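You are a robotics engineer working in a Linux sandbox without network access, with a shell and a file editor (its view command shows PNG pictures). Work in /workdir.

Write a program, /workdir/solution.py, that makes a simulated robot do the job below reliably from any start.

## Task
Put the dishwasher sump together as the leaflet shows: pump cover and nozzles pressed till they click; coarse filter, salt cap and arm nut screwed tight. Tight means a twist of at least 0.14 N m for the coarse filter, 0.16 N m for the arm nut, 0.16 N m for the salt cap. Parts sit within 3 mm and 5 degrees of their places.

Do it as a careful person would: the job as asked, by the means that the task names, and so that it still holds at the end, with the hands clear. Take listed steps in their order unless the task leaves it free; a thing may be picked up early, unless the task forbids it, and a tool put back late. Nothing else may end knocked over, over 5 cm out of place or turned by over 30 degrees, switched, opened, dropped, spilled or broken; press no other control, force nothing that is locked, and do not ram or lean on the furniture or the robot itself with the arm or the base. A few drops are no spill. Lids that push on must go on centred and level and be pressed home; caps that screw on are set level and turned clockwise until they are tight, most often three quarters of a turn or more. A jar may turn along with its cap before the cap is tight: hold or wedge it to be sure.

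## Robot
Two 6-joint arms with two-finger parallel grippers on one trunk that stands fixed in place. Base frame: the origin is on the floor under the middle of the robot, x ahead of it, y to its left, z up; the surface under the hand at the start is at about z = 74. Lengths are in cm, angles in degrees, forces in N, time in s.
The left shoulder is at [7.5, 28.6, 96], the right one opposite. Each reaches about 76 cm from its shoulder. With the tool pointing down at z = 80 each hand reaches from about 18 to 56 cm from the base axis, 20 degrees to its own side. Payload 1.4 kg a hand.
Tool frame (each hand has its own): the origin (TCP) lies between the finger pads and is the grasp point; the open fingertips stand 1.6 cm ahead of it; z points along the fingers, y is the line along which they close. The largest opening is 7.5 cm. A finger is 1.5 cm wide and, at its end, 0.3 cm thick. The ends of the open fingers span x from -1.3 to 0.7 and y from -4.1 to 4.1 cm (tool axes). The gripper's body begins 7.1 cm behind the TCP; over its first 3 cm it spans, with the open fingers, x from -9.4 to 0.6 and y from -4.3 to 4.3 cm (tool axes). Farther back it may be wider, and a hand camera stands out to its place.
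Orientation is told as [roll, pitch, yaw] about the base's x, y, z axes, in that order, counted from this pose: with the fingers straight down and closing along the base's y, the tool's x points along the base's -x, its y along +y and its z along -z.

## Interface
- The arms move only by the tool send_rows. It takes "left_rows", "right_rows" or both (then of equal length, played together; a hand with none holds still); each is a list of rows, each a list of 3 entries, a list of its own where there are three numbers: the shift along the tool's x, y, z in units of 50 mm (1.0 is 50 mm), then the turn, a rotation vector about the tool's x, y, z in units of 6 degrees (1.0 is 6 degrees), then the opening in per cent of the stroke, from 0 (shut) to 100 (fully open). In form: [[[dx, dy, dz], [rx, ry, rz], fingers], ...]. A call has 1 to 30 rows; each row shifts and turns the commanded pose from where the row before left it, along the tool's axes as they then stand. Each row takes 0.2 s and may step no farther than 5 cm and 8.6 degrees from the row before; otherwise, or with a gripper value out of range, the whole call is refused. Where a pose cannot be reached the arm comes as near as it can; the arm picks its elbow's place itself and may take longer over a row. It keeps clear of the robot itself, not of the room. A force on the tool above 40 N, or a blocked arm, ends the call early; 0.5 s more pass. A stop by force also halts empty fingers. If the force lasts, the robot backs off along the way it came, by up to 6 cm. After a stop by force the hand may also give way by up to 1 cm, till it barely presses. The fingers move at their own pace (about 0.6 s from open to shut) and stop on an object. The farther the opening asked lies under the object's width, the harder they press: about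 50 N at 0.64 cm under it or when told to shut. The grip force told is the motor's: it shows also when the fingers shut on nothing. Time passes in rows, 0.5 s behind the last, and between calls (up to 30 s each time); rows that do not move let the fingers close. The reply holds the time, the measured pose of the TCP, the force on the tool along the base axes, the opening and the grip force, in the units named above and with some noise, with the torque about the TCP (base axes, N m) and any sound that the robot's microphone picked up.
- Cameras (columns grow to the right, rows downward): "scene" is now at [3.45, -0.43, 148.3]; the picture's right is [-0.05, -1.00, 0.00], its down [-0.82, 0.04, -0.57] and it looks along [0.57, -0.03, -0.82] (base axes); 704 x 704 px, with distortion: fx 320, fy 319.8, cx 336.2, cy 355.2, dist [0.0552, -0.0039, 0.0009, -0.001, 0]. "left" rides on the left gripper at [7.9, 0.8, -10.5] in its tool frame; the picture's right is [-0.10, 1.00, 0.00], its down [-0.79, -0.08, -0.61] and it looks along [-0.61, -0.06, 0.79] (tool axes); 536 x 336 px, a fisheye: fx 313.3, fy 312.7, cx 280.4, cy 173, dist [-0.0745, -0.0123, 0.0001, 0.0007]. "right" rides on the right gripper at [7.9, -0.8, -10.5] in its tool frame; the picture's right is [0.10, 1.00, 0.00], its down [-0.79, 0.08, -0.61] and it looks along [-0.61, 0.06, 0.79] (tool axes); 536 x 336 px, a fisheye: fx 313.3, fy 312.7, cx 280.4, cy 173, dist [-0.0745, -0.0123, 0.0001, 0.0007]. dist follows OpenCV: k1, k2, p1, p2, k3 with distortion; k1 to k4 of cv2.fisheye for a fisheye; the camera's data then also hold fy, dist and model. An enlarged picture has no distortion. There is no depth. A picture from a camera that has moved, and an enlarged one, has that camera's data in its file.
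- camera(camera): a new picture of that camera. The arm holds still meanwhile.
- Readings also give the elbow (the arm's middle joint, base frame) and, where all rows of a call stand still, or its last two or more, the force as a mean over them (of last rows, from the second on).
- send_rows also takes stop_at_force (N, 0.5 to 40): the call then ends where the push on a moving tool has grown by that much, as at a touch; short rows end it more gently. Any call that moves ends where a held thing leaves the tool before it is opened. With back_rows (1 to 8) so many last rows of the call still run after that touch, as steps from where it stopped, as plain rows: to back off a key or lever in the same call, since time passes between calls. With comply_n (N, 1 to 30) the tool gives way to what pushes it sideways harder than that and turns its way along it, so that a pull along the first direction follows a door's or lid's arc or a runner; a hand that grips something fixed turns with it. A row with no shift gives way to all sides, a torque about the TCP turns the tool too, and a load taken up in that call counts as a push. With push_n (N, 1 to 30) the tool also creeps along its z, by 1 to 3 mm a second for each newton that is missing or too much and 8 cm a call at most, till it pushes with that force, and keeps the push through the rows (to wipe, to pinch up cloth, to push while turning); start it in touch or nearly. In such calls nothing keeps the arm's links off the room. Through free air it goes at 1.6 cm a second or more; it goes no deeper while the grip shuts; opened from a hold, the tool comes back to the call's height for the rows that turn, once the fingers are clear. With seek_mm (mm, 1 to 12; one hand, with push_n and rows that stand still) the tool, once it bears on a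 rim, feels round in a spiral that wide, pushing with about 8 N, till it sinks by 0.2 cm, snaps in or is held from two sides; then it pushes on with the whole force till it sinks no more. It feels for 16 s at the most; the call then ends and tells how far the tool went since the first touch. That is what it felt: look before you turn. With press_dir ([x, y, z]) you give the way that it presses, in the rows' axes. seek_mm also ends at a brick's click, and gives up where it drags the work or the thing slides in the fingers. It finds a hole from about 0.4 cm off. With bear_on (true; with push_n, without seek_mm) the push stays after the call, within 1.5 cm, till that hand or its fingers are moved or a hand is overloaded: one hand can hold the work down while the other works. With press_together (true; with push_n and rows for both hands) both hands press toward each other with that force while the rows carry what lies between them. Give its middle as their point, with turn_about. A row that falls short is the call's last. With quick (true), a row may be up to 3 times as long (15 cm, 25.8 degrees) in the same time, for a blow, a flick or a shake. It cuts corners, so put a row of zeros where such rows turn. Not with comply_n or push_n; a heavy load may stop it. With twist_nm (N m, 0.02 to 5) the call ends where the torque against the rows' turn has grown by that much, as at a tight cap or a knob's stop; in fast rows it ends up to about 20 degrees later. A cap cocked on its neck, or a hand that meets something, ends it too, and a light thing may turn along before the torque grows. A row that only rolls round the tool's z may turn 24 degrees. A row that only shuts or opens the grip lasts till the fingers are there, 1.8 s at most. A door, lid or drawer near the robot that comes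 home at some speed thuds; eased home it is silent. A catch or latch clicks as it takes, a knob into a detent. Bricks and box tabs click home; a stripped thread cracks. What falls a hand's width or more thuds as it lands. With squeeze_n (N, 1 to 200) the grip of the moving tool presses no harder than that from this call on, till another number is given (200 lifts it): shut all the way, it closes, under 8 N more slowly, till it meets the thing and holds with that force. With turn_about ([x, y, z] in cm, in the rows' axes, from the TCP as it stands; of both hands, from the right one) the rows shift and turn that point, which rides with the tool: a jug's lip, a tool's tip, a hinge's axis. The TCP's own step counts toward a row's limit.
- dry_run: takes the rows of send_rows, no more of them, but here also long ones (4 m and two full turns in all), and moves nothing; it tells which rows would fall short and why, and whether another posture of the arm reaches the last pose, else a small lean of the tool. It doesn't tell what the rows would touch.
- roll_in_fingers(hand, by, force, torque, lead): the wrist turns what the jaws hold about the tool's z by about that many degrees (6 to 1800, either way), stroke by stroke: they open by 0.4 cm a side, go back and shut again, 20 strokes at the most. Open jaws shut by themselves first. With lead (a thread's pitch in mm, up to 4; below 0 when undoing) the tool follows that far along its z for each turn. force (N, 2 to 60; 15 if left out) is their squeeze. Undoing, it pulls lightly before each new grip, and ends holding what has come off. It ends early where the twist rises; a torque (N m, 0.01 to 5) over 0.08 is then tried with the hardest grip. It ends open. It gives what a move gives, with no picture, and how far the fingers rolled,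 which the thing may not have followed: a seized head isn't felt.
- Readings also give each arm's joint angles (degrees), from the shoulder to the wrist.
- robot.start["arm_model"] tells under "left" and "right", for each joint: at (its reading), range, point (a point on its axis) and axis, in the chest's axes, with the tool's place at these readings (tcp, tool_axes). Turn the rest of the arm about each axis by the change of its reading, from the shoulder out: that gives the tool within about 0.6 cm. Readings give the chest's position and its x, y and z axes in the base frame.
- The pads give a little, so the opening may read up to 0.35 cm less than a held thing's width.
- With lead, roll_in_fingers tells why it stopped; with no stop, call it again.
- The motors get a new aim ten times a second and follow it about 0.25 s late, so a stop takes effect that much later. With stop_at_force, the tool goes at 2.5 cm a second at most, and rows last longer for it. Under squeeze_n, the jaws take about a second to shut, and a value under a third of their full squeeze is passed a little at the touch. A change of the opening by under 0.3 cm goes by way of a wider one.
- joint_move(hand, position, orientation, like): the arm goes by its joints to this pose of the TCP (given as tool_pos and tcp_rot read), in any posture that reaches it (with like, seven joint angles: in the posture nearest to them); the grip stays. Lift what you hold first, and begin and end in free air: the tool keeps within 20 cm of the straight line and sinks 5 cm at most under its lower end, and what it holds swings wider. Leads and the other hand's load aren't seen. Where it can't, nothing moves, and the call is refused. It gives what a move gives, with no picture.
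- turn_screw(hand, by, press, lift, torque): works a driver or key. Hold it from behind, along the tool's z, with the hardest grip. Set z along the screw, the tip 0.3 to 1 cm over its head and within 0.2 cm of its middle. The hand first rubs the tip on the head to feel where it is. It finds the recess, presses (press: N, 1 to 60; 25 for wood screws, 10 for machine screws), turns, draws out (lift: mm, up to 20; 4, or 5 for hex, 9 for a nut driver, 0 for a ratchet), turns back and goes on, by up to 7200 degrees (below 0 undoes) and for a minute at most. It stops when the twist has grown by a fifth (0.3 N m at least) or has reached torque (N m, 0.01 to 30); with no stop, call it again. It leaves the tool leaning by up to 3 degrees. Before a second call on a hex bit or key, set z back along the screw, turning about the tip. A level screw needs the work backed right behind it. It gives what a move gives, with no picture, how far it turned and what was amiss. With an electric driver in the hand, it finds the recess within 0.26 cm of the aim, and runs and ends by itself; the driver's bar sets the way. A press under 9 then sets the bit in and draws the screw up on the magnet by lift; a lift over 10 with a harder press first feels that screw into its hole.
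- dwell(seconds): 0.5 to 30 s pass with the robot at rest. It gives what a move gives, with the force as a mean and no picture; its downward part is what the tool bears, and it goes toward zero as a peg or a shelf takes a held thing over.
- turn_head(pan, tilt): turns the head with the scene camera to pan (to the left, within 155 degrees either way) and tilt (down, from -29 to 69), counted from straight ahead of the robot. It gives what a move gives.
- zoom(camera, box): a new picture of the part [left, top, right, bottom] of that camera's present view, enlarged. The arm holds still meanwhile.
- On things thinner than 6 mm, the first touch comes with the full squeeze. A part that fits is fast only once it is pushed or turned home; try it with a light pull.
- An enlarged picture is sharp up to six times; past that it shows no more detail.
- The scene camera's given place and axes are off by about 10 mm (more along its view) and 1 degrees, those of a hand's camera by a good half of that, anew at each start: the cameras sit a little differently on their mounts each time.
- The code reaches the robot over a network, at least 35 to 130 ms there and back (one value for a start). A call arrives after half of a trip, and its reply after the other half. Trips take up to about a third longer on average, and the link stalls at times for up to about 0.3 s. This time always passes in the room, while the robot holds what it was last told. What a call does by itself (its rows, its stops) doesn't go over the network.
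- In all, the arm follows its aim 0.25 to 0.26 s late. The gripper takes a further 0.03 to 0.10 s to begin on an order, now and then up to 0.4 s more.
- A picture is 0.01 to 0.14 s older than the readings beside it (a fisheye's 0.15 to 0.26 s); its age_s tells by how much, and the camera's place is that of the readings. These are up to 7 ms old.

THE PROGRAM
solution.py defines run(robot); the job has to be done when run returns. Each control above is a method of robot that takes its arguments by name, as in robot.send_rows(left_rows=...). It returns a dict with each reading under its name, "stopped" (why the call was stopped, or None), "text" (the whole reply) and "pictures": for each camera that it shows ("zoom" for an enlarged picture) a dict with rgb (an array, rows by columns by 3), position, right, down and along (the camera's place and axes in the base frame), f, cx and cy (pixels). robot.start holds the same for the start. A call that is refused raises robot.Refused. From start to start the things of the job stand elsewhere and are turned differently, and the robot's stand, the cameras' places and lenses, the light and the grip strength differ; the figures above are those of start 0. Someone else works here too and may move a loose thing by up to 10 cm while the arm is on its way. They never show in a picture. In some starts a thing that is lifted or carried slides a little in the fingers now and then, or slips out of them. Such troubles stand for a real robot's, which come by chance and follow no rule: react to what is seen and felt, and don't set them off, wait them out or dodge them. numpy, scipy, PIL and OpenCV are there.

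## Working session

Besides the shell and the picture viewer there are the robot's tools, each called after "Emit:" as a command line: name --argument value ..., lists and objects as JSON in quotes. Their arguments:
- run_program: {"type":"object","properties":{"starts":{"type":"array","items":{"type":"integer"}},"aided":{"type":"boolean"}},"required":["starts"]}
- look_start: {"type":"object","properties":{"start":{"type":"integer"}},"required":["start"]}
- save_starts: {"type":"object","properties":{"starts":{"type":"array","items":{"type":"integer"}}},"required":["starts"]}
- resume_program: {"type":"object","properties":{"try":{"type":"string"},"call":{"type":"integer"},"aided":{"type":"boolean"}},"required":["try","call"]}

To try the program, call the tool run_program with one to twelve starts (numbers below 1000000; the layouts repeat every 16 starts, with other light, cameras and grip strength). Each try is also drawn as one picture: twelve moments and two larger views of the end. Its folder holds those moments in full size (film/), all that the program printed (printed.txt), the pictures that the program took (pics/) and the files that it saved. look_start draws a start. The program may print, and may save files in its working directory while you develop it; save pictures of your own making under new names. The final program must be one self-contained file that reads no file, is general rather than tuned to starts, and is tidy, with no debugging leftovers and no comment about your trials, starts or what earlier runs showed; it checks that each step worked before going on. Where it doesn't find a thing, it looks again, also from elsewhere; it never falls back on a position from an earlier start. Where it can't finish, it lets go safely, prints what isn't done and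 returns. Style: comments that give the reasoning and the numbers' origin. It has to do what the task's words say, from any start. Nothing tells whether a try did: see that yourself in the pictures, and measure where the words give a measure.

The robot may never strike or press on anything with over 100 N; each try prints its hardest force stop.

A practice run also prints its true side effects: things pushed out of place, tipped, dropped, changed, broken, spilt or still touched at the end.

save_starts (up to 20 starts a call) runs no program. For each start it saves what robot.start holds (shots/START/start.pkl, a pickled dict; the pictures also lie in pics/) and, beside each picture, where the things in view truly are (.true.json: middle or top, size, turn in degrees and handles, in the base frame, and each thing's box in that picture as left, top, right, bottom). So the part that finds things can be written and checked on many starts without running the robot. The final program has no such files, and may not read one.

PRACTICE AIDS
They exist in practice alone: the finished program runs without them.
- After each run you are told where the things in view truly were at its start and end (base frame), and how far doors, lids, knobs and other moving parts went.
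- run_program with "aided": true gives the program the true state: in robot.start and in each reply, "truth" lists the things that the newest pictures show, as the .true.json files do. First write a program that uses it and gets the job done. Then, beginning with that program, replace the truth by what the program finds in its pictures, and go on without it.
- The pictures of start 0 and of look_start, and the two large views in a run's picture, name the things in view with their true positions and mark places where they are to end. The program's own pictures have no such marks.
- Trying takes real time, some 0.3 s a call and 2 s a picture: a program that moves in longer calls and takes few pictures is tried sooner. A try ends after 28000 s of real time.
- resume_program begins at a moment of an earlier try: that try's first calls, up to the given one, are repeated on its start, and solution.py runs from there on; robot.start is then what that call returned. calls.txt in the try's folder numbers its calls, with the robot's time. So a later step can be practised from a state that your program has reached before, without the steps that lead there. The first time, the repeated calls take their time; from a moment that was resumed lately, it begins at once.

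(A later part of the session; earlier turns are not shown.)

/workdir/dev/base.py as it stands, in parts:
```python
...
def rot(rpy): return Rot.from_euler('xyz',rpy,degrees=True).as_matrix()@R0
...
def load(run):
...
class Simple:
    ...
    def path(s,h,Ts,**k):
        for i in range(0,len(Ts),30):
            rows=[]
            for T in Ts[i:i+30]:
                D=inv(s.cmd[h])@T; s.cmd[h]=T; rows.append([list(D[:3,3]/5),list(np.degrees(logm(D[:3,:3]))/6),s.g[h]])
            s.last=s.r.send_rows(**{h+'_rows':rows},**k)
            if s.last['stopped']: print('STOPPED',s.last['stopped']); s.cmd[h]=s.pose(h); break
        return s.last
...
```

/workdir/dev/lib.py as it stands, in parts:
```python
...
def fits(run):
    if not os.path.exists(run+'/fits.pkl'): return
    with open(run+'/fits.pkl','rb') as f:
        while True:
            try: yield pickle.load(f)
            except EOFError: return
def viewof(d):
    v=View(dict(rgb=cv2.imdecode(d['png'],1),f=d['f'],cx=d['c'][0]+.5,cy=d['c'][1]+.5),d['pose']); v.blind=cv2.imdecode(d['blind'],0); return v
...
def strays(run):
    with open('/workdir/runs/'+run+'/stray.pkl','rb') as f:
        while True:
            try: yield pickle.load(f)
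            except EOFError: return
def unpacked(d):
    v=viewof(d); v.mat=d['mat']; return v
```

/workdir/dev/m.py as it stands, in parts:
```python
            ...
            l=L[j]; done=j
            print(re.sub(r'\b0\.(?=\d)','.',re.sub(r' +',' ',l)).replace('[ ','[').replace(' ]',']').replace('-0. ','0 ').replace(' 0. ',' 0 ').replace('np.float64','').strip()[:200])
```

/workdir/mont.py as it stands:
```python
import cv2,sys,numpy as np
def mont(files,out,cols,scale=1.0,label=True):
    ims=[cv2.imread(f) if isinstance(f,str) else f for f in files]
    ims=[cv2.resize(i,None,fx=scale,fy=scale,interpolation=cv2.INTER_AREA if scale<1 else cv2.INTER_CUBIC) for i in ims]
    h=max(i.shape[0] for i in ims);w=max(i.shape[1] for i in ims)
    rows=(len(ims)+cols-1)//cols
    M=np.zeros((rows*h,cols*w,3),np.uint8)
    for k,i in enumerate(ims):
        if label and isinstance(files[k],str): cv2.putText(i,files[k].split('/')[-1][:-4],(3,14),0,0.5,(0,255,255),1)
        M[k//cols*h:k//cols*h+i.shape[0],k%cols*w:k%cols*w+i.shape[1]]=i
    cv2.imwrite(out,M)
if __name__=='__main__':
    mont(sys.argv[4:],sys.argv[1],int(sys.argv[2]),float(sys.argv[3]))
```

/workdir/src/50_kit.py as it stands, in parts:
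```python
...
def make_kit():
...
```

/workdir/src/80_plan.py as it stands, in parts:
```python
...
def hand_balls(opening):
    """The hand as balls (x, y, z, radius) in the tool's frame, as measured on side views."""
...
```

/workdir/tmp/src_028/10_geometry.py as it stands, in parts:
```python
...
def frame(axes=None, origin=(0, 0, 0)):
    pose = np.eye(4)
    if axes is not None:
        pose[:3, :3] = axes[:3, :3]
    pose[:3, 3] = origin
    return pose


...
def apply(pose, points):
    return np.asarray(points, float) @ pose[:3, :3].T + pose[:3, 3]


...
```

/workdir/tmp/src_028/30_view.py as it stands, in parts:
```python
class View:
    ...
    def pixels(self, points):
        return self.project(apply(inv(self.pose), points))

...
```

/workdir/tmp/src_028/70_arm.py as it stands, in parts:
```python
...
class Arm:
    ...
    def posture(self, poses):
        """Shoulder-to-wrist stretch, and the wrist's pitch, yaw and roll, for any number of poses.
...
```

Emit:
run_program --starts '[8,9,10,11,12,13,14,15]' --aided true

```text
start 8: the program ran to its end; ended at 649 s after 398 calls; force stops 0; side effects: su ball on the floor; picture: runs/031_start8/film.png
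truly, at the start (base frame, cm): pump impeller middle [43.5, -35.0, 76.3], turned -122.0 degrees; valve ball middle [35.4, -47.9, 76.0], turned -32.0 degrees; flat sieve middle [44.6, 19.8, 76.0], turned -88.0 degrees; fine filter middle [66.8, 13.3, 77.0], turned -110.0 degrees; thrust ring middle [40.6, -39.6, 75.7], turned -122.0 degrees; nozzle arm middle [60.9, -25.6, 75.0], turned -91.0 degrees; pump cover middle [73.4, 22.7, 75.5], turned -81.0 degrees; coarse filter middle [57.3, 14.9, 77.6], turned -124.0 degrees; arm nut middle [37.8, -44.0, 76.0], turned -122.0 degrees; yellow nozzle middle [32.8, -39.7, 75.6], turned -122.0 degrees; green nozzle middle [38.2, -31.3, 75.6], turned -122.0 degrees; green nozzle middle [30.1, -44.0, 75.6], turned -122.0 degrees; yellow nozzle middle [35.5, -35.5, 75.6], turned -122.0 degrees; salt cap middle [69.7, -44.6, 74.9], turned -62.0 degrees; sieve rest middle [44.6, 21.1, 74.7], turned -88.0 degrees; peg board middle [37.5, -39.8, 74.9], turned -122.0 degrees
truly, at the end (base frame, cm): pump impeller middle [33.8, -0.3, 75.0], turned 75.0 degrees; valve ball middle [-106.3, -4.2, 0.9], turned 147.0 degrees; flat sieve middle [44.6, 19.8, 76.0], turned -88.0 degrees; fine filter middle [66.8, 13.3, 77.0], turned -110.0 degrees; thrust ring middle [40.6, -39.6, 75.7], turned -122.0 degrees; nozzle arm middle [60.9, -25.6, 75.0], turned -91.0 degrees; pump cover middle [73.4, 22.7, 75.5], turned -81.0 degrees; coarse filter middle [57.3, 14.9, 77.6], turned -124.0 degrees; arm nut middle [37.8, -44.0, 76.0], turned -122.0 degrees; yellow nozzle middle [32.8, -39.7, 75.6], turned -122.0 degrees; green nozzle middle [38.2, -31.3, 75.6], turned -122.0 degrees; green nozzle middle [30.1, -44.0, 75.6], turned -122.0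 degrees; yellow nozzle middle [35.5, -35.5, 75.6], turned -122.0 degrees; salt cap middle [69.7, -44.6, 74.9], turned -62.0 degrees; peg board middle [37.5, -39.8, 74.9], turned -122.0 degrees; marker ball middle [42.0, 55.0, 76.5], turned -90.0 degrees
got valve ball 17 tilt 0/[1]
drop 34 ([37.4, -36.6, 76.2], 83)
got valve ball 21 tilt 0/[81]
drop 64 ([-106.3, -4.2, 0.9], 82)
Setback: the valve ball is not to be found.
Setback: the valve ball is not to be found.
Setback: the valve ball is not to be found.
Setback: the valve ball is not to be found.
FAILED valve ball 64 251
got pump impeller 12 tilt 0/[0]
drop 273 ([44.3, -24.4, 75.0], 0)
got pump impeller 19 tilt 0/[0]
drop 301 ([53.0, -5.4, 76.6], 14)
got pump impeller 55 tilt 0/[0]
drop 365 ([28.8, 2.5, 75.0], 0)
got pump impeller 19 tilt 0/[0]

start 9: the program ran to its end; ended at 763 s after 350 calls; force stops 0; side effects: none; picture: runs/031_start9/film.png
truly, at the start (base frame, cm): pump impeller middle [43.4, -33.8, 76.3], turned -108.0 degrees; valve ball middle [38.7, -48.3, 76.0], turned -18.0 degrees; flat sieve middle [39.1, 24.9, 76.0], turned -97.0 degrees; fine filter middle [63.0, 12.4, 77.0], turned -118.0 degrees; thrust ring middle [41.7, -39.0, 75.7], turned -108.0 degrees; nozzle arm middle [61.6, -36.0, 75.0], turned -82.0 degrees; pump cover middle [68.2, 34.1, 75.5], turned -80.0 degrees; coarse filter middle [58.5, 22.8, 77.6], turned -81.0 degrees; arm nut middle [40.1, -43.9, 76.0], turned -108.0 degrees; yellow nozzle middle [34.2, -41.1, 75.6], turned -108.0 degrees; green nozzle middle [37.3, -31.6, 75.6], turned -108.0 degrees; green nozzle middle [32.7, -45.8, 75.6], turned -108.0 degrees; yellow nozzle middle [35.7, -36.3, 75.6], turned -108.0 degrees; salt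 cap middle [68.6, -50.9, 74.9], turned -79.0 degrees; peg board middle [38.8, -39.9, 74.9], turned -108.0 degrees; sieve rest middle [39.3, 26.1, 74.7], turned -97.0 degrees
truly, at the end (base frame, cm): pump impeller middle [35.9, 5.1, 75.0], turned -12.0 degrees; valve ball middle [34.2, -11.8, 74.9], turned -111.0 degrees; flat sieve middle [39.1, 24.9, 76.0], turned -97.0 degrees; fine filter middle [63.0, 12.4, 77.0], turned -118.0 degrees; thrust ring middle [41.7, -39.0, 75.7], turned -108.0 degrees; nozzle arm middle [61.6, -36.0, 75.0], turned -82.0 degrees; pump cover middle [33.3, -4.8, 75.5], turned -40.0 degrees; coarse filter middle [58.5, 22.8, 77.6], turned -81.0 degrees; arm nut middle [40.1, -43.9, 76.0], turned -108.0 degrees; yellow nozzle middle [34.2, -41.1, 75.6], turned -108.0 degrees; green nozzle middle [37.2, -31.6, 75.6], turned -108.0 degrees; green nozzle middle [32.7, -45.8, 75.6], turned -108.0 degrees; yellow nozzle middle [35.7, -36.3, 75.6], turned -108.0 degrees; salt cap middle [68.6, -50.9, 74.9], turned -79.0 degrees; peg board middle [38.8, -39.9, 74.9], turned -108.0 degrees; marker ball middle [42.0, 55.0, 76.5], turned -90.0 degrees
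got pump impeller 17 tilt 1/[1]
drop 36 ([53.0, -2.2, 76.8], 21)
got pump impeller 21 tilt 21/[22]
drop 66 ([53.1, -3.4, 76.2], 0)
got pump impeller 21 tilt 1/[1]
drop 96 ([52.3, -3.8, 76.7], 19)
got pump impeller 21 tilt 19/[20]
got pump cover 19 tilt 1/[1]
drop 160 ([51.2, 1.8, 77.5], 0)
got pump cover 24 tilt 1/[1]
drop 194 ([49.5, 1.8, 77.5], 18)
got pump cover 24 tilt 17/[18]
drop 227 ([49.3, 1.3, 77.5], 18)
got pump cover 21 tilt 16/[17]
got valve ball 12 tilt 0/[1]
drop 283 ([47.2, -11.2, 76.1], 128)
Setback: the valve ball is not seen in the fingers.
got valve ball 53 tilt 0/[135]

start 10: the program ran to its end; ended at 649 s after 251 calls; force stops 0; side effects: none; picture: runs/031_start10/film.png
truly, at the start (base frame, cm): pump impeller middle [41.2, -30.1, 76.3], turned -82.0 degrees; valve ball middle [43.3, -45.1, 76.0], turned 8.0 degrees; flat sieve middle [38.2, 23.4, 76.0], turned -59.0 degrees; fine filter middle [64.0, 10.0, 77.0], turned -84.0 degrees; thrust ring middle [41.9, -35.4, 75.7], turned -82.0 degrees; nozzle arm middle [57.4, -34.9, 75.0], turned -91.0 degrees; pump cover middle [62.3, 31.1, 75.5], turned -85.0 degrees; coarse filter middle [65.1, 17.9, 77.6], turned -104.0 degrees; arm nut middle [42.7, -40.6, 76.0], turned -82.0 degrees; yellow nozzle middle [36.1, -40.6, 75.6], turned -82.0 degrees; green nozzle middle [34.7, -30.7, 75.6], turned -82.0 degrees; green nozzle middle [36.8, -45.5, 75.6], turned -82.0 degrees; yellow nozzle middle [35.4, -35.6, 75.6], turned -82.0 degrees; salt cap middle [72.6, -47.6, 74.9], turned -106.0 degrees; sieve rest middle [37.5, 24.5, 74.7], turned -59.0 degrees; peg board middle [39.7, -37.5, 74.9], turned -82.0 degrees
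truly, at the end (base frame, cm): pump impeller middle [41.1, -30.1, 76.3], turned -82.0 degrees; valve ball middle [43.3, -45.1, 76.0], turned 8.0 degrees; flat sieve middle [49.1, -4.0, 79.8], turned -90.0 degrees; fine filter middle [64.0, 10.0, 77.0], turned -84.0 degrees; thrust ring middle [42.0, -35.4, 75.7], turned -84.0 degrees; nozzle arm middle [52.2, -43.1, 75.0], turned -100.0 degrees; pump cover middle [62.3, 31.1, 75.5], turned -85.0 degrees; coarse filter middle [65.1, 17.9, 77.6], turned -104.0 degrees; arm nut middle [42.7, -40.6, 76.0], turned -82.0 degrees; yellow nozzle middle [36.1, -40.6, 75.6], turned -82.0 degrees; green nozzle middle [34.7, -30.7, 75.6], turned -82.0 degrees; green nozzle middle [36.8, -45.5, 75.6], turned -82.0 degrees; yellow nozzle middle [35.4, -35.6, 75.6], turned -82.0 degrees; salt cap middle [32.9, 6.7, 74.9], turned -30.0 degrees; peg board middle [39.7, -37.5, 74.9], turned -82.0 degrees; marker ball middle [42.0, 55.0, 76.5], turned -90.0 degrees
got thrust ring 21 tilt 0/[1]
drop 88 ([42.0, -35.4, 75.7], 0)
Setback: no hand can get at the thrust ring.
Setback: no hand can get at the thrust ring.
Setback: no hand can get at the thrust ring.
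Setback: no hand can get at the thrust ring.
FAILED thrust ring 88 143
got salt cap 55 tilt 0/[1]
drop 210 ([32.0, 3.8, 74.9], 0)
got salt cap 28 tilt 0/[1]

start 11: the program ran to its end; ended at 642 s after 292 calls; force stops 0; side effects: none; picture: runs/031_start11/film.png
truly, at the start (base frame, cm): pump impeller middle [35.2, -29.8, 76.3], turned -53.0 degrees; valve ball middle [44.4, -42.0, 76.0], turned 37.0 degrees; flat sieve middle [42.5, 22.0, 76.0], turned -120.0 degrees; fine filter middle [62.1, 9.1, 77.0], turned -93.0 degrees; thrust ring middle [38.5, -34.1, 75.7], turned -53.0 degrees; nozzle arm middle [62.2, -35.5, 75.0], turned -103.0 degrees; pump cover middle [60.6, 28.2, 75.5], turned -62.0 degrees; coarse filter middle [69.1, 23.8, 77.6], turned -105.0 degrees; arm nut middle [41.6, -38.3, 76.0], turned -53.0 degrees; yellow nozzle middle [35.9, -41.5, 75.6], turned -53.0 degrees; green nozzle middle [29.9, -33.5, 75.6], turned -53.0 degrees; green nozzle middle [38.9, -45.5, 75.6], turned -53.0 degrees; yellow nozzle middle [32.9, -37.5, 75.6], turned -53.0 degrees; salt cap middle [51.8, -53.7, 74.9], turned -94.0 degrees; peg board middle [37.6, -37.1, 74.9], turned -53.0 degrees; sieve rest middle [43.1, 23.1, 74.7], turned -120.0 degrees
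truly, at the end (base frame, cm): pump impeller middle [35.2, -29.8, 76.3], turned -53.0 degrees; valve ball middle [44.4, -41.9, 76.0], turned 37.0 degrees; flat sieve middle [49.1, -3.9, 79.8], turned -90.0 degrees; fine filter middle [62.1, 9.1, 77.0], turned -93.0 degrees; thrust ring middle [53.0, -37.3, 74.4], turned -36.0 degrees; nozzle arm middle [62.2, -35.5, 75.0], turned -103.0 degrees; pump cover middle [60.6, 28.2, 75.5], turned -62.0 degrees; coarse filter middle [69.1, 23.8, 77.6], turned -105.0 degrees; arm nut middle [41.6, -38.3, 76.0], turned -53.0 degrees; yellow nozzle middle [35.9, -41.5, 75.6], turned -53.0 degrees; green nozzle middle [29.8, -33.5, 75.6], turned -53.0 degrees; green nozzle middle [38.9, -45.5, 75.6], turned -53.0 degrees; yellow nozzle middle [32.9, -37.5, 75.6], turned -53.0 degrees; salt cap middle [47.8, -30.0, 74.9], turned 139.0 degrees; peg board middle [37.6, -37.1, 74.9], turned -53.0 degrees; marker ball middle [42.0, 55.0, 76.5], turned -90.0 degrees
got salt cap 20 tilt 0/[1]
drop 87 ([47.4, -32.7, 74.9], 0)
got salt cap 21 tilt 0/[1]
drop 117 ([46.8, -32.7, 74.9], 0)
got salt cap 21 tilt 0/[0]
drop 147 ([47.9, -31.2, 74.9], 0)
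got salt cap 21 tilt 0/[1]
got thrust ring 12 tilt 0/[1]
drop 202 ([37.8, -33.8, 76.1], 17)
got thrust ring 20 tilt 17/[18]
drop 231 ([43.8, -23.5, 74.4], 0)
got thrust ring 20 tilt 0/[1]
drop 260 ([44.7, -26.9, 74.4], 0)
got thrust ring 19 tilt 0/[0]

start 12: the program ran to its end; ended at 1225 s after 292 calls; force stops 0; side effects: none; picture: runs/031_start12/film.png
truly, at the start (base frame, cm): pump impeller middle [51.4, -31.0, 76.3], turned -113.0 degrees; valve ball middle [45.4, -44.9, 76.0], turned -23.0 degrees; flat sieve middle [40.2, 26.2, 76.0], turned -62.0 degrees; fine filter middle [59.7, 14.9, 77.0], turned -58.0 degrees; thrust ring middle [49.2, -35.9, 75.7], turned -113.0 degrees; nozzle arm middle [59.5, -37.0, 75.0], turned -90.0 degrees; pump cover middle [66.0, 28.6, 75.5], turned -64.0 degrees; coarse filter middle [72.8, 12.5, 77.6], turned -80.0 degrees; arm nut middle [47.2, -40.7, 76.0], turned -113.0 degrees; yellow nozzle middle [41.6, -37.3, 75.6], turned -113.0 degrees; green nozzle middle [45.5, -28.1, 75.6], turned -113.0 degrees; green nozzle middle [39.6, -41.9, 75.6], turned -113.0 degrees; yellow nozzle middle [43.5, -32.7, 75.6], turned -113.0 degrees; salt cap middle [69.2, -53.2, 74.9], turned -91.0 degrees; sieve rest middle [39.6, 27.3, 74.7], turned -62.0 degrees; peg board middle [46.2, -36.6, 74.9], turned -113.0 degrees
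truly, at the end (base frame, cm): pump impeller middle [51.4, -31.0, 76.3], turned -113.0 degrees; valve ball middle [45.4, -44.9, 76.0], turned -23.0 degrees; flat sieve middle [48.9, -4.1, 79.8], turned -90.0 degrees; fine filter middle [59.7, 14.9, 77.0], turned -58.0 degrees; thrust ring middle [49.2, -35.9, 75.7], turned -113.0 degrees; nozzle arm middle [27.2, -25.7, 75.0], turned 8.0 degrees; pump cover middle [66.0, 28.6, 75.5], turned -64.0 degrees; coarse filter middle [72.8, 12.5, 77.6], turned -80.0 degrees; arm nut middle [47.2, -40.7, 76.0], turned -113.0 degrees; yellow nozzle middle [41.6, -37.3, 75.6], turned -113.0 degrees; green nozzle middle [45.5, -28.1, 75.6], turned -113.0 degrees; green nozzle middle [39.6, -41.9, 75.6], turned -113.0 degrees; yellow nozzle middle [43.5, -32.7, 75.6], turned -113.0 degrees; salt cap middle [69.2, -53.2, 74.9], turned -91.0 degrees; marker ball middle [42.0, 55.0, 76.5], turned -90.0 degrees; brass thumb nut middle [44.5, 49.5, 75.7], turned -90.0 degrees
Setback: the right arm fell short: stopped in row 4 (right hand): the held thing left the tool; the commanded pose is now the measured one.
got nozzle arm 45 tilt 1/[1]
drop 109 ([58.0, -36.6, 75.0], 0)
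got nozzle arm 23 tilt 0/[1]
drop 141 ([54.7, -28.4, 76.2], 162)
/workdir/src/70_arm.py:159: RuntimeWarning: invalid value encountered in arccos
  forearm = np.arctan2(rise, out) - np.arccos(np.minimum((stretch ** 2 + 25.2 ** 2 - 26.4 ** 2) / (50.4 * stretch), 1))
Setback: the right arm fell short: out of reach.
Setback: the right arm fell short: out of reach.
Setback: the right arm fell short: out of reach.
Setback: the right arm fell short: out of reach.
FAILED nozzle arm 141 275

start 13: the program ran to its end; ended at 623 s after 269 calls; force stops 0; side effects: none; picture: runs/031_start13/film.png
truly, at the start (base frame, cm): pump impeller middle [48.0, -29.8, 76.3], turned -108.0 degrees; valve ball middle [43.4, -44.3, 76.0], turned -18.0 degrees; flat sieve middle [38.3, 18.9, 76.0], turned -81.0 degrees; fine filter middle [64.2, 10.0, 77.0], turned -61.0 degrees; thrust ring middle [46.3, -34.9, 75.7], turned -108.0 degrees; nozzle arm middle [62.7, -28.0, 75.0], turned -120.0 degrees; pump cover middle [56.1, 27.6, 75.5], turned -109.0 degrees; coarse filter middle [52.0, 15.1, 77.6], turned -89.0 degrees; arm nut middle [44.8, -39.9, 76.0], turned -108.0 degrees; yellow nozzle middle [38.8, -37.1, 75.6], turned -108.0 degrees; green nozzle middle [41.9, -27.5, 75.6], turned -108.0 degrees; green nozzle middle [37.3, -41.8, 75.6], turned -108.0 degrees; yellow nozzle middle [40.3, -32.3, 75.6], turned -108.0 degrees; salt cap middle [64.1, -45.4, 74.9], turned -69.0 degrees; sieve rest middle [38.2, 20.2, 74.7], turned -81.0 degrees; peg board middle [43.4, -35.9, 74.9], turned -108.0 degrees
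truly, at the end (base frame, cm): pump impeller middle [47.9, -29.8, 76.3], turned -108.0 degrees; valve ball middle [43.3, -44.3, 76.0], turned -18.0 degrees; flat sieve middle [49.1, -4.0, 79.8], turned -91.0 degrees; fine filter middle [64.2, 10.0, 77.0], turned -61.0 degrees; thrust ring middle [46.3, -34.9, 75.7], turned -108.0 degrees; nozzle arm middle [62.7, -28.0, 75.0], turned -120.0 degrees; pump cover middle [56.1, 27.6, 75.5], turned -109.0 degrees; coarse filter middle [52.0, 15.1, 77.6], turned -89.0 degrees; arm nut middle [44.7, -39.9, 76.0], turned -108.0 degrees; yellow nozzle middle [38.8, -37.1, 75.6], turned -108.0 degrees; green nozzle middle [41.8, -27.5, 75.6], turned -108.0 degrees; green nozzle middle [45.2, 35.8, 75.0], turned 59.0 degrees; yellow nozzle middle [40.3, -32.3, 75.6], turned -108.0 degrees; salt cap middle [64.1, -45.4, 74.9], turned -69.0 degrees; marker ball middle [42.0, 55.0, 76.5], turned -90.0 degrees; brass thumb nut middle [44.5, 49.5, 75.7], turned -90.0 degrees
got green nozzle 1 20 tilt 0/[0]
drop 91 ([37.9, -40.0, 76.3], 0)
got green nozzle 1 21 tilt 0/[0]
drop 121 ([39.1, -41.2, 76.1], 90)
got green nozzle 1 52 tilt 0/[0]
drop 182 ([31.0, -0.9, 74.8], 90)
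got green nozzle 1 74 tilt 1/[1]

start 14: the program ran to its end; ended at 490 s after 160 calls; force stops 1, the hardest at 40 N; side effects: none; picture: runs/031_start14/film.png
truly, at the start (base frame, cm): pump impeller middle [38.9, -31.5, 76.3], turned -53.0 degrees; valve ball middle [48.1, -43.6, 76.0], turned 37.0 degrees; flat sieve middle [37.2, 18.1, 76.0], turned -92.0 degrees; fine filter middle [49.4, 15.9, 77.0], turned -104.0 degrees; thrust ring middle [42.1, -35.8, 75.7], turned -53.0 degrees; nozzle arm middle [56.6, -35.8, 75.0], turned -91.0 degrees; pump cover middle [58.4, 30.1, 75.5], turned -104.0 degrees; coarse filter middle [65.0, 21.2, 77.6], turned -101.0 degrees; arm nut middle [45.3, -40.0, 76.0], turned -53.0 degrees; yellow nozzle middle [39.6, -43.2, 75.6], turned -53.0 degrees; green nozzle middle [33.5, -35.2, 75.6], turned -53.0 degrees; green nozzle middle [42.6, -47.2, 75.6], turned -53.0 degrees; yellow nozzle middle [36.5, -39.2, 75.6], turned -53.0 degrees; salt cap middle [58.6, -56.0, 74.9], turned -73.0 degrees; sieve rest middle [37.2, 19.4, 74.7], turned -92.0 degrees; brass thumb nut middle [44.5, 49.5, 75.7], turned -90.0 degrees
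truly, at the end (base frame, cm): pump impeller middle [38.9, -31.5, 76.3], turned -53.0 degrees; valve ball middle [48.1, -43.6, 76.0], turned 37.0 degrees; flat sieve middle [49.2, -4.0, 79.8], turned -91.0 degrees; fine filter middle [49.4, 15.9, 77.0], turned -104.0 degrees; thrust ring middle [42.1, -35.8, 75.7], turned -53.0 degrees; nozzle arm middle [56.6, -35.8, 75.0], turned -91.0 degrees; pump cover middle [58.4, 30.1, 75.5], turned -104.0 degrees; coarse filter middle [65.0, 21.2, 77.6], turned -101.0 degrees; arm nut middle [45.3, -40.0, 76.0], turned -53.0 degrees; yellow nozzle middle [39.6, -43.2, 75.6], turned -53.0 degrees; green nozzle middle [33.5, -35.2, 75.6], turned -53.0 degrees; green nozzle middle [42.6, -47.2, 75.6], turned -53.0 degrees; yellow nozzle middle [44.0, -22.7, 75.1], turned -109.0 degrees; salt cap middle [58.6, -56.0, 74.9], turned -73.0 degrees; peg board middle [41.2, -38.8, 74.9], turned -53.0 degrees; marker ball middle [42.0, 55.0, 76.5], turned -90.0 degrees
got yellow nozzle 1 19 tilt 0/[0]
drop 90 ([44.0, -22.7, 75.1], 135)
Setback: the right arm fell short: stopped in row 5 (right hand): the force on the tool passed its limit at 40 N (the readings are from after the stop); the commanded pose is now the measured one.
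Setback: no hand can get at the yellow nozzle 1.
Setback: no hand can get at the yellow nozzle 1.
Setback: no hand can get at the yellow nozzle 1.
FAILED yellow nozzle 1 90 159

start 15: the program ran to its end; ended at 828 s after 366 calls; force stops 0; side effects: none; picture: runs/031_start15/film.png
truly, at the start (base frame, cm): pump impeller middle [47.4, -31.0, 76.3], turned -80.0 degrees; valve ball middle [50.0, -46.0, 76.0], turned 10.0 degrees; flat sieve middle [37.2, 24.2, 76.0], turned -86.0 degrees; fine filter middle [64.8, 5.7, 77.0], turned -81.0 degrees; thrust ring middle [48.3, -36.3, 75.7], turned -80.0 degrees; nozzle arm middle [57.6, -34.9, 75.0], turned -91.0 degrees; pump cover middle [70.1, 26.9, 75.5], turned -124.0 degrees; coarse filter middle [59.1, 23.6, 77.6], turned -130.0 degrees; arm nut middle [49.2, -41.5, 76.0], turned -80.0 degrees; yellow nozzle middle [42.6, -41.7, 75.6], turned -80.0 degrees; green nozzle middle [40.9, -31.9, 75.6], turned -80.0 degrees; green nozzle middle [43.5, -46.6, 75.6], turned -80.0 degrees; yellow nozzle middle [41.8, -36.8, 75.6], turned -80.0 degrees; salt cap middle [73.6, -43.2, 74.9], turned -105.0 degrees; sieve rest middle [37.1, 25.4, 74.7], turned -86.0 degrees; brass thumb nut middle [44.5, 49.5, 75.7], turned -90.0 degrees
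truly, at the end (base frame, cm): pump impeller middle [47.3, -31.0, 76.3], turned -77.0 degrees; valve ball middle [50.0, -46.0, 76.0], turned 10.0 degrees; flat sieve middle [49.0, -3.9, 79.8], turned -90.0 degrees; fine filter middle [64.8, 5.7, 77.0], turned -81.0 degrees; thrust ring middle [48.3, -36.5, 75.7], turned -74.0 degrees; nozzle arm middle [33.8, 0.7, 75.0], turned 101.0 degrees; pump cover middle [70.1, 26.9, 75.5], turned -124.0 degrees; coarse filter middle [59.1, 23.6, 77.6], turned -130.0 degrees; arm nut middle [33.6, -48.3, 74.7], turned -103.0 degrees; yellow nozzle middle [42.6, -41.7, 75.6], turned -80.0 degrees; green nozzle middle [40.9, -31.8, 75.6], turned -80.0 degrees; green nozzle middle [43.5, -46.6, 75.6], turned -80.0 degrees; yellow nozzle middle [41.8, -36.8, 75.6], turned -80.0 degrees; salt cap middle [73.6, -43.2, 74.9], turned -105.0 degrees; marker ball middle [42.0, 55.0, 76.5], turned -90.0 degrees; brass thumb nut middle [44.5, 49.5, 75.7], turned -90.0 degrees
got arm nut 20 tilt 0/[1]
drop 83 ([49.2, -33.5, 76.0], 0)
Setback: the fingers missed the arm nut.
Setback: the fingers missed the arm nut.
got arm nut 85 tilt 0/[1]
drop 177 ([50.0, -34.3, 76.0], 0)
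got arm nut 22 tilt 0/[0]
drop 208 ([49.6, -34.1, 76.0], 0)
Setback: the fingers missed the arm nut.
got arm nut 53 tilt 0/[1]
got nozzle arm 12 tilt 0/[1]
drop 295 ([51.8, -29.4, 78.7], 90)
got nozzle arm 56 tilt 1/[1]
```

```bash
cd /workdir; s(){ sed -n "/$2/,\$p" runs/031_start$1/notes.txt | grep -vE "$4" | head -$3 | sed 's/np.float64//g' | cut -c1-200; echo; }; s 10 "DROPPED 88" 16 xx; s 12 "DROPPED 141" 44 "sink|bear"; s 15 "DROPPED 83" 30 "sink|bear"; s 9 "DROPPED 283" 22 "sink|bear"
```

```text
DROPPED 88 thrust ring [([42.0, -35.4, 75.7], 0)]
   clue 91 [77.31  0.98 74.28] 0.57[76.8  0.1 74.1]93 0.49[78.  -0.8 74.7]82 0.49[78.  -0.5 74.9]101 true [([42.0, -35.4, 75.7], 0)]
   clue 92 [70.48 -0.86 74.29] 0.69[71.9 -1.4 74.8]95 0.63[69.5 -1.8 73.7]93 0.57[71.4 -0.7 75.1]82 true [([42.0, -35.4, 75.7], 0)]
   clue 93 [ 75.44 -11.38  74.28] 0.71[ 76.8 -10.6  75.5]133 0.56[ 76.8 -10.6  75.3]46 0.40[ 76.6 -10.6  75. ]74 true [([42.0, -35.4, 75.7], 0)]
   clue 94 [ 41.81 -64.37  74.28] 0.50[ 42.3 -65.6  74.2]64 0.44[ 41.1 -65.4  73.7]105 0.42[ 40.5 -65.3  74. ]99 true [([42.0, -35.4, 75.7], 0)]
   clue 95 [70.44 -1.26 74.29] 0.64[69.3 -1.9 73.9]93 0.61[69.7 -2.2 74.2]96 0.58[69.2 -1.1 73.8]82 true [([42.0, -35.4, 75.7], 0)]
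   clue 96 [ 75.23 -11.48  74.28] 0.72[ 76.8 -10.6  75.5]133 0.57[ 76.8 -10.7  75.4]46 0.50[ 74.5 -12.9  73.5]91 true [([42.0, -35.4, 75.7], 0)]
   hand 99 [71.37 -1.44 75.35] 0.46[71.2 -3.2 77.2]143 0.34[71.6 -0.7 75. ]125 0.34[73.6 -1.4 75.8]35 true [([42.0, -35.4, 75.7], 0)]
   clue 102 [73.41 -0.83 74.33] 0.62[74.9 -1.5 73.5]75 0.57[74.1 -1.5 74.1]103 0.47[72.6 -1.  72.9]127 true [([42.0, -35.4, 75.7], 0)]
   clue 103 [73.42 -3.82 74.23] 0.60[72.3 -3.1 75. ]104 0.55[72.  -4.3 75.5]73 0.51[71.9 -4.1 74.2]72 true [([42.0, -35.4, 75.7], 0)]
   clue 104 [71.88  7.86 74.29] 0.82[67.7  2.7 78.2]110 0.68[68.   2.6 78.7]69 0.66[69.8  3.6 78.3]67 true [([42.0, -35.4, 75.7], 0)]
   hand 108 [67.69  2.68 78.21] 0.66[68.4  3.7 78.7]20 0.54[68.7  3.6 79.4]159 0.38[68.6  2.6 79.2]100 true [([42.0, -35.4, 75.7], 0)]
   hand 110 [67.69  2.68 78.21] 0.54[69.   3.4 79.4]159 0.48[68.6  4.  79.4]20 0.44[68.9  2.3 80.3]100 true [([42.0, -35.4, 75.7], 0)]
FOUND thrust ring [68.95  3.45 79.38] 20.635 [([42.0, -35.4, 75.7], [75.3, 76.1], 0, -84.0)]
options [(inf, 'thrust ring'), (inf, 'thrust ring'), (inf, 'thrust ring'), (inf, 'fine filter'), (inf, 'coarse filter')]
MISHAP no hand can get at the thrust ring 110

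DROPPED 141 nozzle arm [([54.7, -28.4, 76.2], 162)]
   clue 144 [71.29 -7.85 74.74] 0.63[69.1 -8.5 72.8]170 0.63[71.5 -9.  68.5]50 0.59[ 71.1 -10.3  68.2]129 true [([54.7, -28.4, 76.2], 162)]
   clue 145 [ 70.83 -21.17  74.73] 0.59[ 70.  -23.9  68.9]129 0.59[ 70.1 -23.5  69.5]49 0.55[ 68.9 -16.9  72.6]121 true [([54.7, -28.4, 76.2], 162)]
   clue 146 [68.68  5.1  74.75] 0.58[71.1  0.7 74.7]91 0.53[72.6  1.2 75.6]88 0.52[70.9  0.9 76. ]91 true [([54.7, -28.4, 76.2], 162)]
   clue 147 [20.99  0.46 74.98] 0.57[19.4  2.2 75.1]155 0.55[20.4  4.2 74.7]78 0.54[20.2 -2.2 76. ]78 true [([54.7, -28.4, 76.2], 162)]
   clue 148 [ 60.16 -31.13  74.76] 0.74[ 56.2 -28.4  76.6]161 0.73[ 61.3 -30.7  70.8]172 0.64[ 57.5 -29.3  77.2]155 true [([54.7, -28.4, 76.2], 162)]
   hand 150 [ 56.22 -28.38  76.56] 0.88[ 56.8 -28.8  76.5]162 0.84[ 56.8 -28.8  76.5]162 0.80[ 57.4 -28.9  75.9]172 true [([54.7, -28.4, 76.2], 162)]
   hand 152 [ 56.22 -28.38  76.56] 0.87[ 56.3 -28.8  76.2]163 0.85[ 56.3 -28.8  76.2]163 0.79[ 56.8 -28.8  75.9]163 true [([54.7, -28.4, 76.2], 162)]
FOUND nozzle arm [ 56.3  -28.84  76.26] 163.023 [([54.7, -28.4, 76.2], [74.2, 78.3], 162, -33.0)]
options [(inf, 'nozzle arm'), (inf, 'nozzle arm'), ((81.5), 'nozzle arm')]
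PICK nozzle arm right 81.519 35.331 [ 56.44 -28.58  77.22]
  sight nozzle arm 0.884 387 [ 0.81 -0.12  0.05 -1.88 -2.31  0.08]
  sight nozzle arm 0.852 273 [ 0.02 -0.01  0.03 -0.05 -0.15  0.07]
  shut 2.47 2.55 0 [ 0.01 -0.03 -0.06 -0.27 -0.17  0.21]
  load nozzle arm 0.872 174 [ 0.03  0.01  0.01  0.04 -0.42 -0.33] 2.44
PUT nozzle arm [ 29.16 -27.43  77.24] -170.0 109.0
  !! ["right hand out of reach, approached as far as the arm can: row 22 (row 22: the arm would meet the robot's body; short by 0.9 cm and 3.0 degrees)"]
MISHAP the right arm fell short: out of reach 163
  load nozzle arm 0.739 172 [ 0.01 -0.   -0.03 -1.47 -2.05  1.36] 2.44
PUT nozzle arm [ 29.22 -26.5   77.61] -7.469 167.012
  load nozzle arm 0.89 172 [ 0.05  0.02  0.04  1.24  0.18 -0.82] 2.44
   clue 180 [71.29 -7.85 74.74] 0.64[68.6 -8.6 73.4]170 0.60[ 71.  -10.1  68.3]129 0.59[70.7 -9.6 69.6]50 true [([26.5, -26.0, 75.0], 180)]
   clue 181 [ 70.32 -21.06  74.73] 0.60[ 71.1 -19.   68.7]49 0.58[ 70.4 -24.3  68.4]129 0.57[ 69.9 -23.9  69. ]129 true [([26.5, -26.0, 75.0], 180)]
   clue 182 [68.68  5.1  74.75] 0.58[70.9  0.7 75. ]91 0.52[72.4  1.2 76. ]88 0.50[72.1  0.9 76. ]91 true [([26.5, -26.0, 75.0], 180)]
   clue 183 [21.18 -0.12 74.98] 0.58[19.6 -2.4 74.3]163 0.53[20.4 -3.6 74.9]78 0.52[20.5 -0.2 74.1]78 true [([26.5, -26.0, 75.0], 180)]
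   clue 184 [ 28.9  -26.61  74.91] 0.74[ 30.4 -28.2  70.6]158 0.72[ 30.4 -28.2  70.7]158 0.69[ 29.7 -26.2  75.3]166 true [([26.5, -26.0, 75.0], 180)]
   hand 186 [ 30.41 -28.24  70.63] 0.81[ 28.4 -27.   75.3]177 0.64[ 28.8 -27.   75.3]174 0.50[ 30.  -27.6  70.9]90 true [([26.5, -26.0, 75.0], 180)]
   hand 188 [ 30.41 -28.24  70.63] 0.79[ 27.9 -27.1  75.3]177 0.71[ 27.9 -27.1  75.3]177 0.44[ 28.9 -26.1  71.3]83 true [([26.5, -26.0, 75.0], 180)]
FOUND nozzle arm [ 27.9  -27.06  75.09] 177.648 [([26.5, -26.0, 75.0], [74.0, 76.0], 180, 8.0)]
options [(inf, 'nozzle arm'), (inf, 'nozzle arm'), ((82.0), 'nozzle arm')]
PICK nozzle arm right 82.033 0.766 [ 27.94 -27.05  76.09]
  sight nozzle arm 0.85 292 [ 0.47  0.27  0.01  0.18 -1.4  -0.33]
  sight nozzle arm 0.852 283 [ 0.    0.03  0.   -0.12 -0.26 -0.03]
  shut 2.47 2.55 0 [ 0.02  0.03 -0.03 -0.05 -0.19 -0.1 ]
  load nozzle arm 0.786 196 [ 0.01  0.05 -0.02  0.13 -0.04  0.4 ] 2.44
PUT nozzle arm [ 28.68 -27.39  77.24] -20.0 109.0
  !! ["right hand out of reach, approached as far as the arm can: row 11 (row 11: the arm would meet the robot's body; short by 0.1 cm and 3.0 degrees)"]
MISHAP the right arm fell short: out of reach 199
  load nozzle arm 0.79 197 [-0.1  -0.01  0.13  0.36 -0.24 -0.16] 2.44
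PUT nozzle arm [ 28.79 -26.52  77.46] -175.092 167.897
  load nozzle arm 0.768 198 [ 0.02  0.03 -0.04  0.23  0.22  0.02] 2.44
   clue 218 [71.29 -7.85 74.74] 0.63[69.5 -8.5 72.3]171 0.62[69.1 -7.2 72.8]130 0.61[71.2 -9.4 68.9]50 true [([26.8, -25.8, 75.0], 180)]
   clue 219 [ 70.83 -21.17  74.73] 0.58[ 68.9 -22.9  71.1]49 0.56[ 69.  -17.   72.5]120 0.54[ 72.9 -20.3  68.3]131 true [([26.8, -25.8, 75.0], 180)]
   clue 220 [68.68  5.1  74.75] 0.59[70.8  0.7 74.9]91 0.54[72.7  1.2 75.7]88 0.51[71.   0.9 75.9]91 true [([26.8, -25.8, 75.0], 180)]

DROPPED 83 arm nut [([49.2, -33.5, 76.0], 0)]
   clue 86 [17.39  9.51 74.73] 0.51[18.6 10.3 75.2]101 0.37[18.1  8.4 74.8]148 0.35[18.  10.5 74.7]169 true [([49.2, -33.5, 76.0], 0)]
   clue 87 [17.46  2.69 74.74] 0.50[18.4  3.7 75.5]101 0.35[18.   3.1 74.7]144 0.34[18.   3.9 74.6]135 true [([49.2, -33.5, 76.0], 0)]
   clue 88 [17.48 17.28 74.71] 0.61[18.2 17.3 74.9]78 0.49[18.5 18.  76.2]101 0.36[18.5 18.4 75.2]66 true [([49.2, -33.5, 76.0], 0)]
   clue 89 [17.38 -3.38 74.74] 0.41[18.4 -2.5 75.4]101 0.37[17.3 -1.9 74.8]24 0.35[18.6 -2.9 75. ]64 true [([49.2, -33.5, 76.0], 0)]
   clue 90 [ 49.19 -33.6   75.85] 0.72[ 48.8 -33.3  76.4]1 0.71[ 48.8 -33.3  76.4]1 0.71[ 48.8 -33.3  76.5]1 true [([49.2, -33.5, 76.0], 0)]
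   hand 92 [ 47.85 -32.6   77.99] 0.70[ 49.3 -33.7  76. ]1 0.63[ 49.2 -33.7  76. ]1 0.63[ 49.2 -33.7  76. ]1 true [([49.2, -33.5, 76.0], 0)]
   hand 94 [ 47.85 -32.6   77.99] 0.65[ 48.9 -33.7  76. ]0 0.62[ 48.9 -33.7  76. ]1 0.62[ 48.9 -33.6  76. ]0 true [([49.2, -33.5, 76.0], 0)]
FOUND arm nut [ 48.86 -33.65  76.38] 0.0 [([49.2, -33.5, 76.0], [75.3, 76.8], 0, -62.0)]
options [((2.5), 'arm nut')]
PICK arm nut right 2.517 21.0 [ 48.86 -33.65  75.63]
  sight arm nut 0.77 191 [ 0.66  0.04 -0.34 -0.17  0.02  0.01]
  sight arm nut 0.751 190 [ 0.03 -0.01 -0.08 -0.21 -0.19  0.01]
  shut 2.86 2.95 2 [ 0.23 -0.23  0.39 -0.89 -0.75 -0.22]
  shut 2.83 2.95 2 [ 0.26 -0.27  0.4  -0.71 -0.82 -0.05]
  shut 2.83 2.95 2 [ 0.28 -0.26  0.37 -0.72 -0.6  -0.09]
  shut 2.83 2.95 2 [ 0.33 -0.23  0.38 -0.63 -0.86 -0.12]
MISHAP the fingers missed the arm nut 123
options [((2.6), 'arm nut')]
PICK arm nut right 2.632 21.0 [ 49.45 -33.61  75.48]
  sight arm nut 0.803 191 [-0.27  0.04 -0.03  0.32  0.56 -0.  ]
  sight arm nut 0.733 191 [-0.03 -0.01 -0.02 -0.01  0.13  0.02]
  shut 2.81 2.95 2 [ 0.24  0.23  0.46  0.59 -0.48  0.11]
  shut 2.86 2.95 2 [ 0.34  0.26  0.45  0.74 -0.96  0.21]
  shut 2.83 2.95 2 [ 0.39  0.29  0.45  0.97 -0.79  0.12]
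  shut 2.83 2.95 2 [ 0.36  0.29  0.48  0.68 -0.77  0.31]
MISHAP the fingers missed the arm nut 155
options [((3.2), 'arm nut')]
PICK arm nut right 3.24 21.0 [ 49.23 -33.6   75.47]
  sight arm nut 0.763 184 [ 0.58  0.26  0.02 -0.36  0.16 -0.02]

DROPPED 283 valve ball [([47.2, -11.2, 76.1], 128)]
   clue 286 [ 45.12 -13.04  75.96] 0.94[ 45.7 -13.3  75. ]31 true [([47.2, -11.2, 76.1], 128)]
   clue 287 [ 45.29 -13.31  75.96] 0.94[ 45.6 -13.3  75.1]31 true [([47.2, -11.2, 76.1], 128)]
  sight sump 0.901 969 [-0.03  0.06  0.1  -0.22 -0.32  0.68]
   hand 290 [ 45.02 -13.17  76.11] 0.86[ 45.  -13.2  76. ]32 0.86[ 45.  -13.2  76. ]31 true [([47.2, -11.2, 76.1], 128)]
  sight sump 0.908 999 [ 0.03 -0.07  0.13 -0.01 -0.09  0.11]
   hand 293 [ 45.02 -13.17  76.11] 0.87[ 45.1 -13.2  76.1]32 0.86[ 45.1 -13.2  76.1]31 true [([47.2, -11.2, 76.1], 128)]
FOUND valve ball [ 45.12 -13.23  76.08] 0.0 [([47.2, -11.2, 76.1], [74.8, 77.4], 128, -34.0)]
options [(inf, 'valve ball'), ((36.7), 'valve ball')]
PICK valve ball left 33.702 42.0 [ 45.12 -13.23  75.18]
  sight sump 0.775 699 [ 0.26 -0.15  0.11 -1.66  0.36  0.04]
  sight sump 0.812 450 [-0.04  0.04  0.02 -0.1   0.17  0.05]
  shut 1.65 1.8 1 [-0.14  0.01 -0.23 -0.1  -0.01 -0.11]
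  load valve ball 0.0 0 [0. 0. 0. 0. 0. 0.] 1.62
  load valve ball 0.0 0 [0. 0. 0. 0. 0. 0.] 1.62
MISHAP the valve ball is not seen in the fingers 309
  load valve ball 0.905 43 [ 0.05 -0.08 -0.07  0.28  0.15 -0.08] 1.62
PUT valve ball [ 34. -14.  74.] 180.0 0.0
  load valve ball 0.974 43 [ 0.01  0.   -0.02 -0.01  0.04  0.02] 1.62
  sight valve ball 0.902 71 [ 0.29  0.12  0.01  0.05 -0.11  0.02]
options [((4.8), 'valve ball')]
PICK valve ball left 4.773 21.0 [ 33.87 -13.69  74.  ]
```

```bash
cd /workdir && cat > tmp/t6.py <<'E'
import sys; sys.path.insert(0,'/workdir/dev')
from lib import *
L=load('runs/031_start12')
class R: start=pickle.load(open('shots/0/start.pkl','rb'))
arm=Arm(R,'right'); print(arm.base); balls=hand_balls(2.5)
for n,name,k,r in L:
    if 'out of reach' in r.get('text',''):
        P=frame(rot(r['right_tcp_rot']),r['right_tool_pos']); X=apply(P,balls[:,:3]); d=norm((X-arm.base)[:,:2],axis=1)-balls[:,3]
        print(n,P[:3,3],r['right_joint angles'],np.array(arm.posture(P))*(1,57,57,57),d.min(),X[d.argmin()],balls[d.argmin()])
K=make_kit(); ims=[]
for d in fits('runs/030_start117'):
    if d['name']=='sump' and d['fit'][3]>1000:
        v=viewof(d); P=d['fit'][0]; x,y=np.meshgrid(np.arange(-19,19,.05),np.arange(10,-10,-.05))
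        px=v.pixels(apply(P,np.stack([x,y,0*x+.3],-1))).astype(np.float32); ims.append(cv2.remap(v.rgb[...,::-1].copy(),px,None,1))
print(len(ims)); cv2.imwrite('tmp/a.jpg',np.vstack([ims[1],ims[-1]]))
E
python tmp/t6.py
```

```text
[  5.99 -30.01   0.  ]
163 [ 30.71 -26.38  83.44] [-28.9, 27.6, 0.0, 138.1, 23.0, 19.7, -20.8] [ 24.19  23.06  69.86 -21.06] 10.128019592185005 [ 16.38 -32.25  87.45] [ 10.15   2.   -12.2    0.5 ]
199 [ 29.08 -26.74  79.57] [-20.0, 19.6, 0.0, 141.6, 17.3, 46.6, -8.7] [22.69 17.03 43.18 -8.76] 9.917875031246284 [ 16.38 -30.71  88.46] [ 10.15   2.   -12.2    0.5 ]
237 [ 29.36 -26.88  79.5 ] [-21.9, 21.9, 0.0, 140.9, 17.0, 43.2, -9.7] [23.   16.82 46.59 -9.86] 10.062721445228998 [ 16.49 -31.11  88.01] [ 10.15   2.   -12.2    0.5 ]
275 [ 29.24 -26.7   79.49] [-20.8, 21.1, 0.0, 141.2, 17.0, 44.6, -8.9] [22.9  16.88 45.19 -9.1 ] 10.040289625851791 [ 16.5  -30.85  88.22] [ 10.15   2.   -12.2    0.5 ]
6
```

View /workdir/tmp/a.jpg

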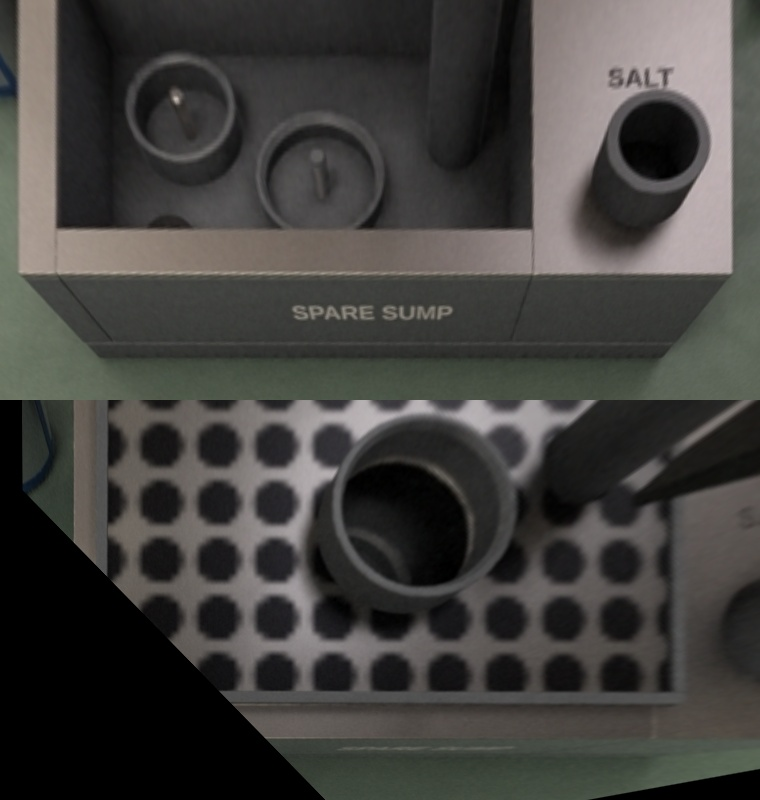

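```bash
cd /workdir && cat > tmp/t6.py <<'E'
import sys; sys.path.insert(0,'/workdir/dev')
from lib import *
ims=[]
def rect(v,P):
    x,y=np.meshgrid(np.arange(-20,20,.05),np.arange(10,-10,-.05))
    px=v.pixels(apply(P,np.stack([x,y,0*x+.3],-1))).astype(np.float32); ims.append(cv2.remap(v.rgb[...,::-1].copy(),px,None,1))
k=0
for d in strays('031_start14'):
    if d['kind']=='hand' and k<1: rect(unpacked(d['view']),d['others']['sump']); k+=1
for d in strays('031_start10'):
    if d['n'] in(91,94): rect(unpacked(d['wide']),d['others']['sump'])
ims[1][:,400:]=ims[2][:,400:]
cv2.imwrite('tmp/a.jpg',np.vstack(ims[:2]))
E
python tmp/t6.py; sed -n "/DROPPED 90/,\$p" runs/031_start14/notes.txt | head -16 | cut -c1-170
```

```text
DROPPED 90 yellow nozzle 1 [([44.0, -22.7, 75.1], 135)]
   clue 93 [78.01 -9.11 74.52] 0.58[79.1 -9.2 73.4]8 0.55[79.7 -9.3 73.1]155 0.52[79.2 -9.3 73.3]25 true [([44.0, -22.7, 75.1], 135)]
   clue 94 [37.36 14.11 76.09] 0.28[37.6 14.  75.9]75 0.25[36.1 14.7 78.5]63 0.25[37.7 15.3 76.2]113 true [([44.0, -22.7, 75.1], 135)]
   clue 95 [37.84 24.44 76.02] 0.27[37.6 24.  76.2]74 0.26[37.5 24.3 76.9]105 0.23[38.8 23.7 74.2]137 true [([44.0, -22.7, 75.1], 135)]
   clue 96 [37.75 16.86 76.07] 0.27[36.1 15.1 78.6]63 0.21[37.7 15.7 76.1]114 0.20[38.5 16.2 74.2]134 true [([44.0, -22.7, 75.1], 135)]
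   clue 97 [ 45.46 -23.25  74.62] 0.54[ 45.3 -22.6  75.3]137 0.41[ 45.3 -22.6  75.3]92 0.38[ 45.7 -23.1  74. ]44 true [([44.0, -22.7, 75.1], 135)]
   clue 98 [ 38.03 -39.35  75.91] 0.18[ 37.3 -38.6  75.9]168 0.13[ 36.6 -39.7  76.3]94 0.12[ 37.3 -39.3  75.2]53 true [([39.6, -43.2, 75.6], 0)]
   clue 99 [ 45.49 -63.83  74.51] 0.06[ 46.2 -64.8  75.2]124 0.06[ 44.6 -64.5  74. ]130 0.06[ 44.5 -64.   73.9]40 true [([39.6, -43.2, 75.6], 0)]
   clue 100 [ 43.67 -60.96  74.53] 0.03[ 44.3 -61.   74.9]47 0.03[ 42.9 -61.5  74.1]134 0.03[ 43.2 -62.   74.2]28 true [([39.6, -43.2, 75.6], 0)]
  !! ['stopped in row 5 (right hand): the force on the tool passed its limit at 40 N (the readings are from after the stop); the commanded pose is now the measured one']
MISHAP the right arm fell short: stopped in row 5 (right hand): the force on the tool passed its limit at 40 N (the readings are from after the stop); the commanded pose 
   clue 109 [78.58 -9.18 74.52] 0.58[79.6 -9.2 73.2]8 0.53[79.4 -9.2 73.3]24 0.50[79.5 -9.3 73.2]117 true [([44.0, -22.7, 75.1], 135)]
   clue 110 [ 73.43 -21.89  74.52] 0.08[ 74.  -21.2  75.2]162 0.08[ 73.8 -21.2  75.1]17 0.08[ 72.9 -21.   76.3]149 true [([44.0, -22.7, 75.1], 135)]
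   clue 111 [ 74.58 -17.61  74.52] 0.13[ 75.7 -17.2  75.4]30 0.13[ 76.1 -17.5  74.8]36 0.12[ 75.2 -17.1  75.5]15 true [([44.0, -22.7, 75.1], 135)]
   clue 112 [76.68 -6.5  74.52] 0.22[77.7 -8.  74.9]47 0.19[78.2 -6.2 73.8]8 0.18[77.3 -6.4 74.5]26 true [([44.0, -22.7, 75.1], 135)]
   clue 113 [ 45.46 -23.25  74.62] 0.54[ 45.3 -22.6  75.2]137 0.41[ 45.4 -22.6  75.2]91 0.35[ 45.9 -22.9  74.8]98 true [([44.0, -22.7, 75.1], 135)]
```

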